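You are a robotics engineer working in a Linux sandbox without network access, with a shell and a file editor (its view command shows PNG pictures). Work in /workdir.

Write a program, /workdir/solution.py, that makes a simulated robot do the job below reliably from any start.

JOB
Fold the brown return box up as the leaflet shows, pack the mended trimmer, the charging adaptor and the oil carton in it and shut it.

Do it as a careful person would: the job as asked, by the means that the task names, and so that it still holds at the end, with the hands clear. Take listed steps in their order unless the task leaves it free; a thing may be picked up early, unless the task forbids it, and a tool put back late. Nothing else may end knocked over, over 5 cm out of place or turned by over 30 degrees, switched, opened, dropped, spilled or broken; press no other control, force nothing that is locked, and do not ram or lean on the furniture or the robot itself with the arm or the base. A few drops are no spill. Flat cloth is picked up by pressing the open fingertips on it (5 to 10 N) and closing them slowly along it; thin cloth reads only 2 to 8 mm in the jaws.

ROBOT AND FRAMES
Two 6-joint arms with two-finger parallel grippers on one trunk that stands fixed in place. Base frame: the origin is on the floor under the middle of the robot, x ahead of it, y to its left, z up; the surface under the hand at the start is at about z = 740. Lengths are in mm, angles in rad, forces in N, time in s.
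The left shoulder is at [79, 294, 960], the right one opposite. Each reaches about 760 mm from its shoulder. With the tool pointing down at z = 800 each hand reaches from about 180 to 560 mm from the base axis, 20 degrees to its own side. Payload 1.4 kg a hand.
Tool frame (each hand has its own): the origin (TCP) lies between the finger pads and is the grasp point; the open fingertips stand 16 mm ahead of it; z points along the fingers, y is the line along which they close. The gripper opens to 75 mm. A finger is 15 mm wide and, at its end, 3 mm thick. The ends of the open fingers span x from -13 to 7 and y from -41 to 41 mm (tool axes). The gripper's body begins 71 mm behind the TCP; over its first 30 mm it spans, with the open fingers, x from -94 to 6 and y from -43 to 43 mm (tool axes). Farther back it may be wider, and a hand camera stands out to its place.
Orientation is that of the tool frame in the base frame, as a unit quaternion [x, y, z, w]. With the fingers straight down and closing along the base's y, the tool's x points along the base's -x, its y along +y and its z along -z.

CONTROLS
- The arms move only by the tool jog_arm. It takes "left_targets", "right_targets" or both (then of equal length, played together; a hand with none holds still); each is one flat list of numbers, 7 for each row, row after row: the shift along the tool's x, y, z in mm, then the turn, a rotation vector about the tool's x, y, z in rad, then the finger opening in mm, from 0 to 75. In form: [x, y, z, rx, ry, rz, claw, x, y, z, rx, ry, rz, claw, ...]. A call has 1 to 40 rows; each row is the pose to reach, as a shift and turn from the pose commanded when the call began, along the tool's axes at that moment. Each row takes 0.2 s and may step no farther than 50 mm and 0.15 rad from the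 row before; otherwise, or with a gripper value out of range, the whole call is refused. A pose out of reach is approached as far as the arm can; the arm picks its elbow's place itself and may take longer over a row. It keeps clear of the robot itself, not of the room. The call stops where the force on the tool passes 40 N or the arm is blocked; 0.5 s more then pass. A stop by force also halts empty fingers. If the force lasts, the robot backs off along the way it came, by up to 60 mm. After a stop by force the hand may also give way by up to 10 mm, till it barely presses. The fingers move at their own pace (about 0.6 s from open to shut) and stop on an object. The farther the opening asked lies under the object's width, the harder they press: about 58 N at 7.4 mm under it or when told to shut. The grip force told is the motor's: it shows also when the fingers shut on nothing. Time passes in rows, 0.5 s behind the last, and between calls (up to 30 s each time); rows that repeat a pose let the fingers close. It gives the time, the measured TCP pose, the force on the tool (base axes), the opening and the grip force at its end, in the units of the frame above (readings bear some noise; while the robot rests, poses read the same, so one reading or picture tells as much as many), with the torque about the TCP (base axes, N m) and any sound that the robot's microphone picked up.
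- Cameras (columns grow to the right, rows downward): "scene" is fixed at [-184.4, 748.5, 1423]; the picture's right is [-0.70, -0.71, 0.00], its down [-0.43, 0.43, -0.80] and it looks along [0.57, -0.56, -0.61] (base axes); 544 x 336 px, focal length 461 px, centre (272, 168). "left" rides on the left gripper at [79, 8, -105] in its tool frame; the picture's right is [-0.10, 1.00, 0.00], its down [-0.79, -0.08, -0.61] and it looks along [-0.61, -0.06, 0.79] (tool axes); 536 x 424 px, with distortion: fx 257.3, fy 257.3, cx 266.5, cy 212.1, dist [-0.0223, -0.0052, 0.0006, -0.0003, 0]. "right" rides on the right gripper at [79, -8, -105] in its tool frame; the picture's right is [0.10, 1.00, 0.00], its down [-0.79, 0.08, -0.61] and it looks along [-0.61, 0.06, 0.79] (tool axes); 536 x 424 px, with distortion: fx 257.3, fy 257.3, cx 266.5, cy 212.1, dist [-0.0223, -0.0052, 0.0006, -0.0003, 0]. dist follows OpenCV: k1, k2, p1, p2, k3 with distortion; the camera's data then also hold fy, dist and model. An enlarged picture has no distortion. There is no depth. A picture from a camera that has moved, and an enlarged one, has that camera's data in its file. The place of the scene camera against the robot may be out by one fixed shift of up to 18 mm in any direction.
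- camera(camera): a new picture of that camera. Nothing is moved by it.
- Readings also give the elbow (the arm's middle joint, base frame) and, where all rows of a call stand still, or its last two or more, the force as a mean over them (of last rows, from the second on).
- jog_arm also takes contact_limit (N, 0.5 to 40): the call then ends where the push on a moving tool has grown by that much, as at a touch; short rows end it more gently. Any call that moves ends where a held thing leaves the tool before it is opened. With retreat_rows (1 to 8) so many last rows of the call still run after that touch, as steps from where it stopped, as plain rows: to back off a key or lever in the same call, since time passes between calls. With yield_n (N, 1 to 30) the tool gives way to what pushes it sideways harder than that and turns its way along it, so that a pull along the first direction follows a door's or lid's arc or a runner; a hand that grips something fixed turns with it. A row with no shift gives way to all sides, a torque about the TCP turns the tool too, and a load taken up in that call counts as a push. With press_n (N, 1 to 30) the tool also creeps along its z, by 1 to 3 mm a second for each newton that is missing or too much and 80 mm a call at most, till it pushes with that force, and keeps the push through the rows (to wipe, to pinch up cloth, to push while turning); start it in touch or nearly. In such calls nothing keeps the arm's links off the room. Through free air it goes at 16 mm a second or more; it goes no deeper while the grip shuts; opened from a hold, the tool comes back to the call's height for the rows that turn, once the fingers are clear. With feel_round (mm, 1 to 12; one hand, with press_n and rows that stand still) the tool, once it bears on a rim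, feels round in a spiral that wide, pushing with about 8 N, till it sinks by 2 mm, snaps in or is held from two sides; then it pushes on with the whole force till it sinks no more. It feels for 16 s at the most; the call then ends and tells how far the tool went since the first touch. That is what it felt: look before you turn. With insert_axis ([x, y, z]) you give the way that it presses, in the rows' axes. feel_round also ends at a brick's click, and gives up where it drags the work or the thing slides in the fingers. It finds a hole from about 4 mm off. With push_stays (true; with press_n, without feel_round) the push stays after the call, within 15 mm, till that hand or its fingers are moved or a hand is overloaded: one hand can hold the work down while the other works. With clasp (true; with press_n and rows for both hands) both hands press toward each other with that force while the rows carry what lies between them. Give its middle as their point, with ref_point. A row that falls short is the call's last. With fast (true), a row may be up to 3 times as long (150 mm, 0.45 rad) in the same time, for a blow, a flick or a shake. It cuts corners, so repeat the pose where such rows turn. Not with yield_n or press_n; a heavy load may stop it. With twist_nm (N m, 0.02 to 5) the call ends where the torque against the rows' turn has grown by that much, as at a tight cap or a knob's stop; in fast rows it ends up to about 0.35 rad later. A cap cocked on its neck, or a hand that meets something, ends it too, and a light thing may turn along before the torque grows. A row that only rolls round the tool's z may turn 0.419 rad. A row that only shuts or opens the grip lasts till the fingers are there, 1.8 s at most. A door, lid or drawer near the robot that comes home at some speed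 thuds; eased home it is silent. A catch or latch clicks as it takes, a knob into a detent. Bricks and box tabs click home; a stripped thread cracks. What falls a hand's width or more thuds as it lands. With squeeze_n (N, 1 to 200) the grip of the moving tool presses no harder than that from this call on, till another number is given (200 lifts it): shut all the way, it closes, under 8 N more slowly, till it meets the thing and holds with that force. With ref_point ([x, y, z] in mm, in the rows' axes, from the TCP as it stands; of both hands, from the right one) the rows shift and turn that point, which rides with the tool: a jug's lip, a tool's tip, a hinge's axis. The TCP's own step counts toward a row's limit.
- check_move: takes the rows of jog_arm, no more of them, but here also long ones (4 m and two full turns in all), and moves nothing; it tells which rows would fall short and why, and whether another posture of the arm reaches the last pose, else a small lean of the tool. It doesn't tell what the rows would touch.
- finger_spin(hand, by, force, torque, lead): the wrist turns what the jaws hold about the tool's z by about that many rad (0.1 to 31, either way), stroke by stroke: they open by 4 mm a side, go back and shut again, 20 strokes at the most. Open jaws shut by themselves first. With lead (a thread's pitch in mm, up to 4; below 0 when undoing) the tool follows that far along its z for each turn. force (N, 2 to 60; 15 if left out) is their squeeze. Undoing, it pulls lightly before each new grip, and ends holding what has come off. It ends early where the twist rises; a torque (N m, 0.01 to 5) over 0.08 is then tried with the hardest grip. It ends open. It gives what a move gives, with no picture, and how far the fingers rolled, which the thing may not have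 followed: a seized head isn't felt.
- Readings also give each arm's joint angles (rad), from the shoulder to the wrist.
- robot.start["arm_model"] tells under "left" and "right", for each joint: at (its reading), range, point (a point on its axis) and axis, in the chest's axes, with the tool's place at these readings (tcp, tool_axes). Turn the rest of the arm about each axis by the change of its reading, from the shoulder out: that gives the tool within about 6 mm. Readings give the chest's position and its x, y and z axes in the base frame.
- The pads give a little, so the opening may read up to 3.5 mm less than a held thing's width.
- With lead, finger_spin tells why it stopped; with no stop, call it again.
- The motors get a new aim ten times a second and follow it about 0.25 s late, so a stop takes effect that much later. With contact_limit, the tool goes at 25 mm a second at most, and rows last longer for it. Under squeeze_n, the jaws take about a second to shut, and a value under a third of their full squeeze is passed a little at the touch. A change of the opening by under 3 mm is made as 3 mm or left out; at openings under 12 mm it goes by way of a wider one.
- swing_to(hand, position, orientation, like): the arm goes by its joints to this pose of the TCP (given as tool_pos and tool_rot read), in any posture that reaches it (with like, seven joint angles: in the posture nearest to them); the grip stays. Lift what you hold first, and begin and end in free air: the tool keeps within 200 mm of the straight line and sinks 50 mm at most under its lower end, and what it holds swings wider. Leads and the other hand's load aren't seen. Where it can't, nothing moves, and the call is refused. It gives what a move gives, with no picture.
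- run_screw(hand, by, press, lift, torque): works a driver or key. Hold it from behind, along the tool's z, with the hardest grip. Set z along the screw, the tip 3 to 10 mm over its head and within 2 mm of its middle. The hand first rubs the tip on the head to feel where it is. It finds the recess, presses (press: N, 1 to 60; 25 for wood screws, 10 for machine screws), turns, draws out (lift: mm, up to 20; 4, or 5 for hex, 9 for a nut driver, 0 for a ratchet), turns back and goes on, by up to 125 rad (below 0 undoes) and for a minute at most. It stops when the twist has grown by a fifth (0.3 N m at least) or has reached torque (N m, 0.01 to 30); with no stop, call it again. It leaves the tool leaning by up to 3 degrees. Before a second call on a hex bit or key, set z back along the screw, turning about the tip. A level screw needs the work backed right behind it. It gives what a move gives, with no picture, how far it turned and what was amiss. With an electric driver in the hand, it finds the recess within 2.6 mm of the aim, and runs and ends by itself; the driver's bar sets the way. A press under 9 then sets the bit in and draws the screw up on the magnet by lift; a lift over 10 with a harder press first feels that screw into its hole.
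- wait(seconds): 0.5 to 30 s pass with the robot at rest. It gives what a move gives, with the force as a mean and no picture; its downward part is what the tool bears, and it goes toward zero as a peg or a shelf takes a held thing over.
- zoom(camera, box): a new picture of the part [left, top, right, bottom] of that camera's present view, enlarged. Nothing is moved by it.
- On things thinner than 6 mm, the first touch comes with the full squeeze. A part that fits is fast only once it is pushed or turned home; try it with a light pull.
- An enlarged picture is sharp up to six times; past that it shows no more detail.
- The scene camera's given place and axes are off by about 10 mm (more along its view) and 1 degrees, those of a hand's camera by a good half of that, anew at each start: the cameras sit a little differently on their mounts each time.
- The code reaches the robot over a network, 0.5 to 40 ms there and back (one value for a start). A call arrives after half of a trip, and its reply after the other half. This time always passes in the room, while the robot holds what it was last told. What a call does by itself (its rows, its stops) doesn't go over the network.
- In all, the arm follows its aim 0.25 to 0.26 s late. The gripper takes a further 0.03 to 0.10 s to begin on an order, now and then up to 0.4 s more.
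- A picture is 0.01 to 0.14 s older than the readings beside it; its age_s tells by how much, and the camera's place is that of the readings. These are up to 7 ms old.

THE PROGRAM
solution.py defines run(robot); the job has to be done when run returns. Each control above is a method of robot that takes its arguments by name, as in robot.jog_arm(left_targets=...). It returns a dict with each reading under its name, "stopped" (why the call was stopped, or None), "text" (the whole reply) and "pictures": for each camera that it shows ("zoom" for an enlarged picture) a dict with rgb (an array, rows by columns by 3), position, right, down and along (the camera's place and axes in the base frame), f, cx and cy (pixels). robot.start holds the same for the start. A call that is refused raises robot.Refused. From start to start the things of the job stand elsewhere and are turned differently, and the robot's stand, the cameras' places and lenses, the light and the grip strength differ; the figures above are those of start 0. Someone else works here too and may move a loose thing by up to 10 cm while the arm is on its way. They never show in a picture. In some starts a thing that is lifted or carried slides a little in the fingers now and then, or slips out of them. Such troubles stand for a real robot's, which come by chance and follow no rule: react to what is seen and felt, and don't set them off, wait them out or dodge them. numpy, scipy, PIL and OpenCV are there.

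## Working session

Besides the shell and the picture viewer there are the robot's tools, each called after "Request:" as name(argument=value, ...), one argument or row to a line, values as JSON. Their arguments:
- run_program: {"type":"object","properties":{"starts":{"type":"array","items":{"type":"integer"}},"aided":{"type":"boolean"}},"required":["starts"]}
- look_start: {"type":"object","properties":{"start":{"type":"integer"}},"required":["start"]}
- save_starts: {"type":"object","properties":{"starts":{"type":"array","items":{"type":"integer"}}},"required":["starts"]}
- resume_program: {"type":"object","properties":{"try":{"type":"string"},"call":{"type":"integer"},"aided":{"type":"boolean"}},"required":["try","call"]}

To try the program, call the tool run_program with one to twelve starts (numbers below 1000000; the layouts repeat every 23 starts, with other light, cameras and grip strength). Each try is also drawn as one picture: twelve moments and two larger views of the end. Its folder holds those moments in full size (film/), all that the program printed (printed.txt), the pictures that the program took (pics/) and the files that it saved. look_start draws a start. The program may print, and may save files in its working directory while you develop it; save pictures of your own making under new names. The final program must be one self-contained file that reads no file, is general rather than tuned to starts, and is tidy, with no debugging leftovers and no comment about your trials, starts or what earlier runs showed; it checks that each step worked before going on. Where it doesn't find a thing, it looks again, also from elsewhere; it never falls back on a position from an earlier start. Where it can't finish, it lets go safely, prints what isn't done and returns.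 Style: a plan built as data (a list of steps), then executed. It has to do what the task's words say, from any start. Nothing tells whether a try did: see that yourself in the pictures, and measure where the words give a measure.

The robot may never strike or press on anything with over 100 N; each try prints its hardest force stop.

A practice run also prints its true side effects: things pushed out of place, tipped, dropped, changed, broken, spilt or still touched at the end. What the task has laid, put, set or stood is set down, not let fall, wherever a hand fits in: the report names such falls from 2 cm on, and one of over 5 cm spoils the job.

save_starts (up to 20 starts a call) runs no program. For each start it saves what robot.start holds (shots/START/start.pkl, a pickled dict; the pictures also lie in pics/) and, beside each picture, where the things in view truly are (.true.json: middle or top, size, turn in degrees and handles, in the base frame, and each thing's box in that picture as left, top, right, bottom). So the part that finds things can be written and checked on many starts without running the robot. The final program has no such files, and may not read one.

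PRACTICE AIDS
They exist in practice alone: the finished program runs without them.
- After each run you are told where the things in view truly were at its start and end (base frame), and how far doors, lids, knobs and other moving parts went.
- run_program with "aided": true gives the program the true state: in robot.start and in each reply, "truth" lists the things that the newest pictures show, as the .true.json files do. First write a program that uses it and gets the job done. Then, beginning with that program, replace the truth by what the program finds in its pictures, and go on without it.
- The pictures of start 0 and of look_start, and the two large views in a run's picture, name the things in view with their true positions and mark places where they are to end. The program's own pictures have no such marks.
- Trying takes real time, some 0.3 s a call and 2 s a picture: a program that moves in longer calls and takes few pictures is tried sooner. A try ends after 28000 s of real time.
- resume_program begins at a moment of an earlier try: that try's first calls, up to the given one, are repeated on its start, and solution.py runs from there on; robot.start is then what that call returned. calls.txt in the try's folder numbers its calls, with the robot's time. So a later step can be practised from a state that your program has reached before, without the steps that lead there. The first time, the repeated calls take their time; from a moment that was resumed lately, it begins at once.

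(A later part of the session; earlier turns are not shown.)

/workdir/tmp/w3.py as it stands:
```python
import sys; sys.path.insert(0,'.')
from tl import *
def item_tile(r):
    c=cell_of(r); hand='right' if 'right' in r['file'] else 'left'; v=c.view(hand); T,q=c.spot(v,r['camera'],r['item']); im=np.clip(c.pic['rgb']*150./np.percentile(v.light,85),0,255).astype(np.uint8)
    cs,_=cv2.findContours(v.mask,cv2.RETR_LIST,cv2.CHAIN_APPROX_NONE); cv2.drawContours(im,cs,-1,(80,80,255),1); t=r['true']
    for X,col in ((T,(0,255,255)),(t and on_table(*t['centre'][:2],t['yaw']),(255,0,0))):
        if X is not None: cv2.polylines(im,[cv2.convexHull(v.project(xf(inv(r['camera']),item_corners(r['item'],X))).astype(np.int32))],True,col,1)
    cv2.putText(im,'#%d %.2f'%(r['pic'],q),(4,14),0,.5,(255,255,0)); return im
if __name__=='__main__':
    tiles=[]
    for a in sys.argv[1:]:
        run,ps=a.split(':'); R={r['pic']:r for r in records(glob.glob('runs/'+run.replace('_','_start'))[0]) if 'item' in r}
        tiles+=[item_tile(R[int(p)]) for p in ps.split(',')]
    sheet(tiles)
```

View /workdir/runs/072_start7/film.png

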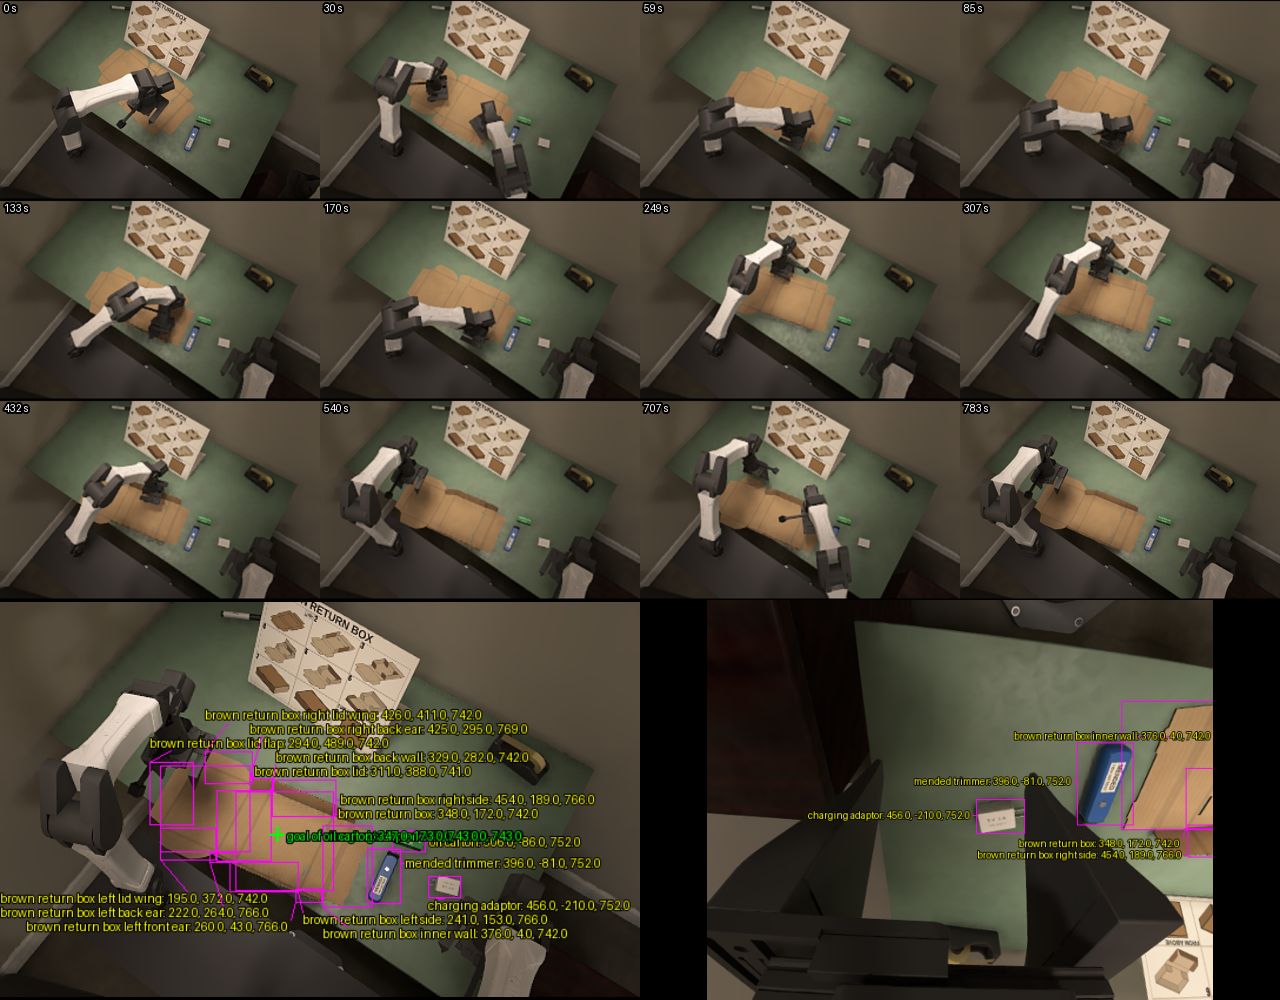

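```bash
cd /workdir; sed -n '/MARK 12/,$p' runs/072_start10/log.txt | head -24 | cut -c1-190; for s in 1 17; do sed -n '/MARK 15/,$p' runs/072_start$s/log.txt | cut -c1-150; done; n=$(sed -n '/MARK 12/,$p' runs/072_start10/log.txt | grep -E "spot" | head -9 | sed -E 's/ *#([0-9]+).*/\1/' | tr '\n' ',' | sed 's/,$//'); python3 tmp/w3.py 072_10:$n
```

```text
MARK 12 1087.5 pack the oil carton [1124s]
  aside oil carton
  STOP travel t1103  right hand out of reach, approached as far as the arm can: row 10 (row 10: the arm would m
  #100 take spot 0.00  z12
  #101 find spot 0.00  z12
  #102 find l  173/0.56 181/0.57 183/0.59
  #102 find spot 0.00  z12
  #103 find r  56/0.72 57/0.73 58/0.73
  #103 find spot 0.00  z12
  #104 find spot 0.00  z12
  #105 find r  39/1.00 40/1.00 40/1.00
  #105 find spot 0.72 [-1. -4. -2.] z12
  take False w75.1
  #106 take spot 0.00  z12
  #107 find spot 0.00  z12
  #108 find l  173/0.55 188/0.58 192/0.59
  #108 find spot 0.00  z12
  #109 find spot 0.00  z12
  #110 find spot 0.00  z12
  #111 find r  39/1.00 38/1.00 40/1.00
  #111 find spot 0.71 [-1. -5. -2.] z12
  take False w75.1
  #112 take spot 0.00  z12
  #113 find spot 0.00  z12
MARK 15 1146.9 shut the lid [1187s]
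  plan [418. 111.   6.] l[1,-1,235,32|-30,1,0,27]25 l[0,0,48,12|0,1,12]25
  #107 lift_lid l  75/0.61 74/0.61 74/0.61
  #108 lift_lid l FAILED back!17/5 0/0.00 0/0.00 19/0.32
  #109 lift_lid l back 3(5) lid -2  221/0.68 216/0.68 219/0.68 220/0.68 282/0.60
Trouble while trying to shut the lid: the lid does not stay up.
  plan [415. 109.   6.] l[1,-1,235,32|-30,1,0,27]25 l[0,0,48,12|0,1,12]25
  #112 lift_lid l  73/0.60 73/0.60 73/0.60
  #113 lift_lid l FAILED  0/0.00 0/0.00 11/0.15
  #114 lift_lid l back 5 lid -4  219/0.67 217/0.66 217/0.66 217/0.66 314/0.56
Trouble while trying to shut the lid: the lid does not stay up.
  #115 attempt l  191/0.57 194/0.58 192/0.57
  plan [415. 109.   6.] l[1,1,235,48|-30,1,0,27]-6 l[0,0,48,12|0,1,0]22
  #117 lift_lid l  102/0.58 100/0.57 101/0.57
  #118 lift_lid l FAILED  17/0.76 19/0.44 28/0.26
  #119 lift_lid l back 20(18) lid -6(-1)BAD  223/0.69 223/0.68 224/0.68 222/0.68 314/0.65
  #120 tuck r FAILED  40/0.46
  #121 shut_lid r lid 95(93) back 85(88) flap!71/87
MARK 16 1365.7 end [1396s]
MARK 15 1339.4 shut the lid [1329s]
  plan [412. 110.   3.] l[1,-1,235,40|-30,1,0,27]25 l[0,0,48,12|0,1,0]25
  #132 shut_lid r  287/0.60 256/0.57 268/0.58
  #133 lift_lid l  77/0.59 76/0.58 78/0.60
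  #134 lift_lid l FAILED  0/0.00 0/0.00 32/0.23
  #135 lift_lid l back 2 lid -2  215/0.64 192/0.66 194/0.67 193/0.66 301/0.54
Trouble while trying to shut the lid: the lid does not stay up.
  plan [408. 104.   2.] l[1,-1,235,40|-30,1,0,27]25 l[0,0,48,12|0,1,0]25
  #137 shut_lid r  222/0.62 218/0.61 218/0.61
  #138 lift_lid l  86/0.60 84/0.58 84/0.59
  #139 lift_lid l FAILED  0/0.00 0/0.00 17/0.18
  #140 lift_lid l back 13(11) lid -3(1)  197/0.64 199/0.64 198/0.64 198/0.64 290/0.63
  #141 tuck r lid 58(55) 
  #142 shut_lid r lid 94(91) back 86(89) flap!71/89
MARK 16 1500.9 end [1473s]
```

View /workdir/tmp/i.png

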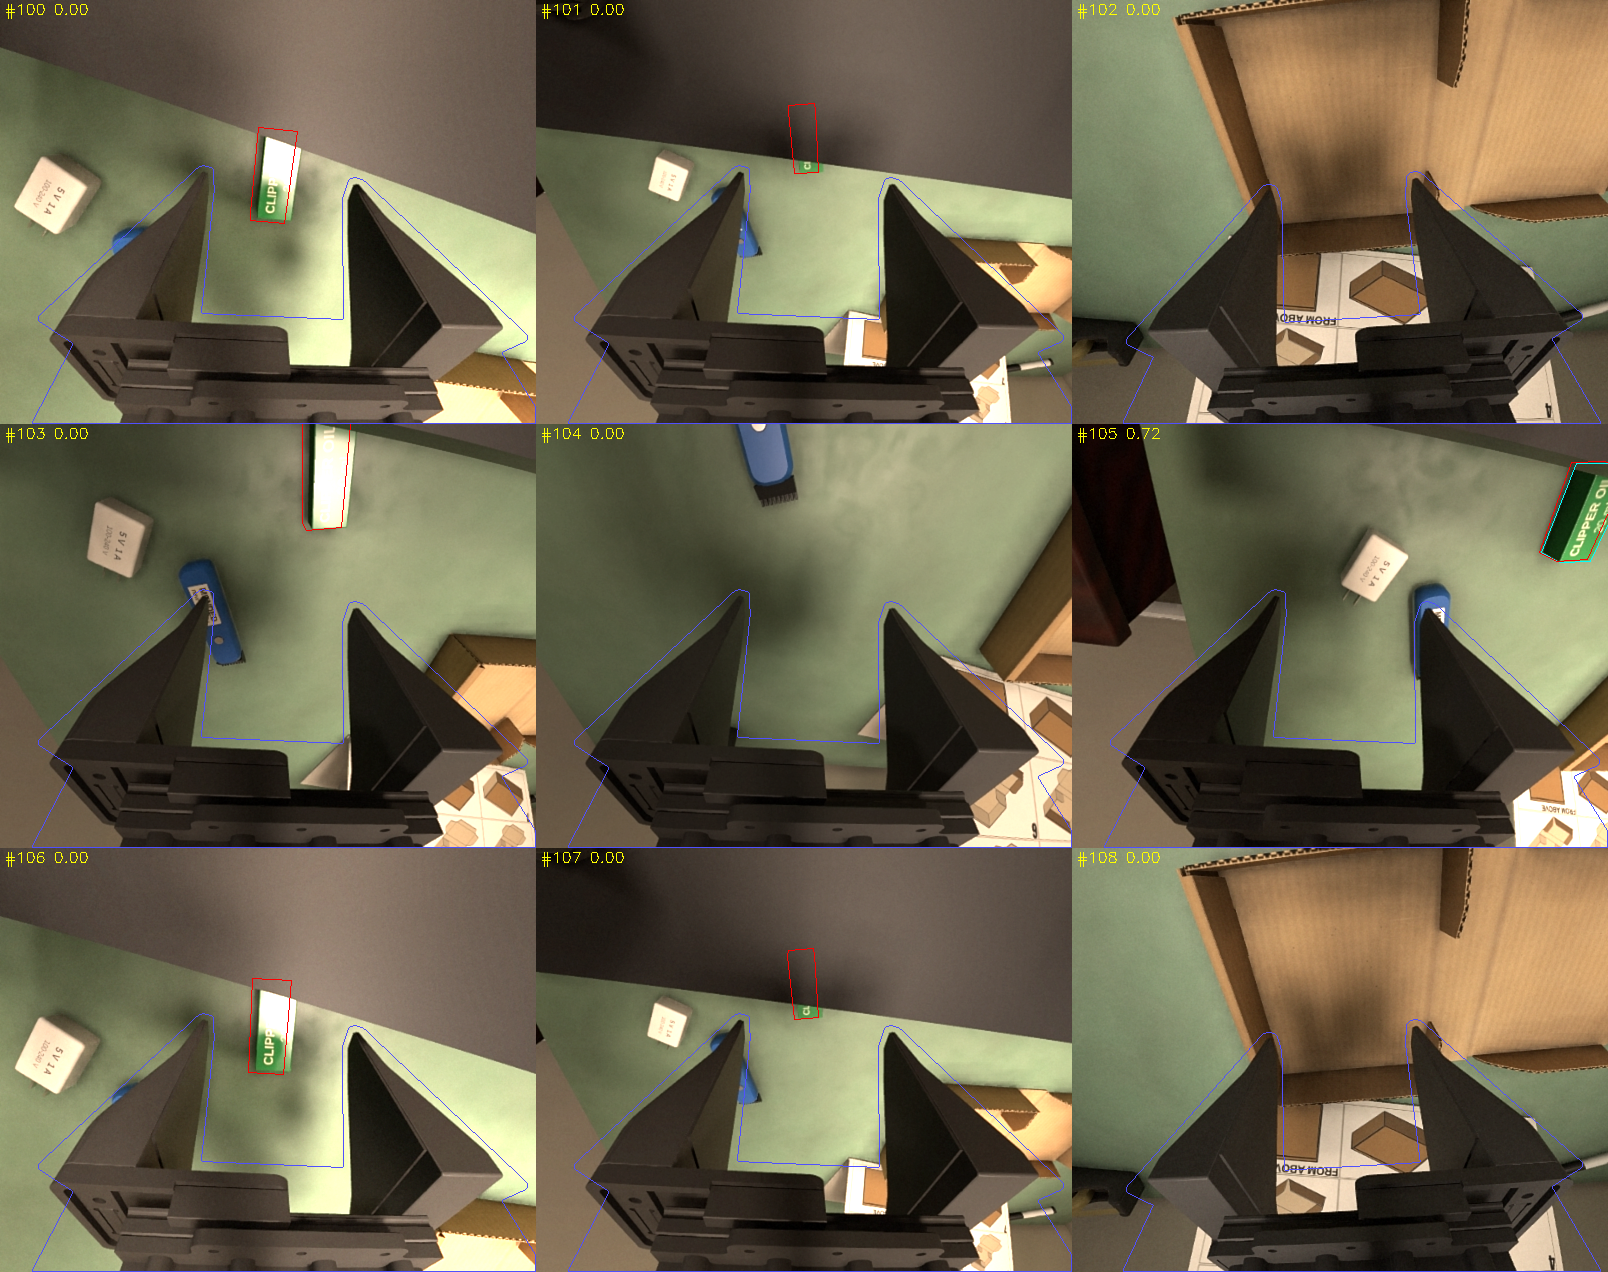

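```bash
cd /workdir; ls runs/072_start1/film runs/072_start17/film | tr '\n' ' '; awk '$2>1146 && $2<1215' runs/072_start1/calls.txt | tr '\n' ';' | sed 's/ s jog_arm//g'; echo; grep -n "lift" -A22 dev/lid.py | sed -n 1,50p | cut -c1-220; ls runs | tail -22 | tr '\n' ' '
```

```text
runs/072_start1/film: 00_0s.png 01_55s.png 02_97s.png 03_163s.png 04_258s.png 05_372s.png 06_561s.png 07_726s.png 08_861s.png 09_1029s.png 10_1163s.png 11_1368s.png  runs/072_start17/film: 00_0s.png 01_61s.png 02_100s.png 03_168s.png 04_278s.png 05_416s.png 06_553s.png 07_760s.png 08_940s.png 09_1072s.png 10_1239s.png 11_1504s.png 670 1146.9 s wait;671 1151.9;672 1151.9 s camera;673 1153.8;674 1154.8;675 1155.7;676 1156.6;677 1157.5;678 1160.8;679 1160.8 s camera;680 1162.7;681 1163.6;682 1164.5;683 1166.0;684 1170.0;685 1174.7;686 1176.6;687 1177.9;688 1179.6;689 1179.7 s camera;690 1183.9;691 1183.9 s camera;692 1190.1;693 1191.4;694 1192.3;695 1193.7;696 1198.6;697 1198.6 s camera;698 1203.8;699 1203.8 s camera;700 1205.1;701 1206.0;702 1206.9;703 1210.2;704 1210.3 s camera;705 1212.0;706 1213.0;707 1213.9;708 1214.8;
33:def lift_lid(c):
34-    options=[]
35-    for h,su,side,v,last in product(HANDS,(1,-1),(1,-1),(235,220),(48,40,32)):
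36-        grip=(su,side,v,0,last); options.append((h,[wing_way(grip,0,40),wing_way(grip,last),wing_way(grip,last+20),raised(wing_way(grip,0,40),60)],(48-last)*.7+(235-v)*.1,grip))
37-    (h,ways,_,grip),(o,(hold,above),_,_)=c.choose(options,rim_holds(c),skip=('near wing','far wing','flap')+HEM,both=True)
38-    c.travel({h:ways[-1],o:above._replace(w=75)}); c.locate(o); free=hold._replace(F=None); c.move(o,raised(free,30),rest=2,squeeze_n=50); off=c.settle(o,raised(free,8),axes=(1,1,0)); free=free._replace(T=shifted(free
39-    c.move(o,free,free._replace(F=-UP*8),free._replace(F=hold.F),step=6,rest=1); c.show(o,'hold',hold.at); c.peek(o)
40-    c.locate(h); first=wing_way(grip,0,40); off=c.settle(h,raised(first,45)); c.move(h,first._replace(T=shifted(first.T,off)),step=12,rest=1)
41-    c.move(h,Way(shifted(first.T,off),0),rest=6,squeeze_n=14); c.show(h,'grip')
42-    top=grip[-1]+20
43-    c.move(h,*[wing_way(grip,t)._replace(F=lid_pose(t)[:3,2]*np.interp(t,(0,15,90),(0,1,2.2))) for t in np.arange(5,top+1,5)],step=15,rest=10); c.peek()
44-    c.move(h,*[wing_way(grip,t) for t in np.arange(top,21,-5)],step=15,rest=1); c.peek()
45-    last=wing_way(grip,22,40); c.move(h,last,rest=3); c.peek(); c.move(h,Way(last.T@pose([0,0,-60],np.eye(3)),40),step=15); c.peek(); c.peek(h); c.holder=o,tuple(free)
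46-def astride(p,lean,side,tilt,w,finger,press=None):
47-    """the rear (1) or front (-1) fingertip at p, the jaws across the box's front, the tool leaning to the front"""
48-    return hem_way((p[0],side,tilt),p[1:],lean,w,finger)._replace(F=press)
49-def corner_way(grip,lean,w):
50-    u,yaw,_,_,tilt=grip; return astride(xf(lid_pose(147,90),[u,204.6,-CARD/2]),-lean,1 if yaw==0 else -1,tilt,w,-1)
51-def fork_way(grip,ajar,flap,w=38.):
52-    """the front fingertip where the flap's face is at this angle, the rear one over the lid"""
53-    u,side,tilt=grip; P=panel_poses({'back':90,'lid':90-ajar,'flap':flap})['flap']
54-    return astride(xf(P,[u,329,-CARD/2]),max(52-ajar,30),side,tilt,w,-1)
55-def press_way(grip,ajar,lean=24,w=62,press=None):
064_start7 064_start8 065_start0 065_start13 065_start19 065_start8 066_start13 067_start13 068_start13 069_start13 070_start10 070_start12 070_start16 070_start2 071_start11 071_start14 071_start19 071_start20 072_start1 072_start10 072_start17 072_start7 
```

```bash
cd /workdir; python3 tl.py 072_7:38,42 072_1:44,51,58,87 072_10:78,68 072_1:119
```

```text
(no output)
```

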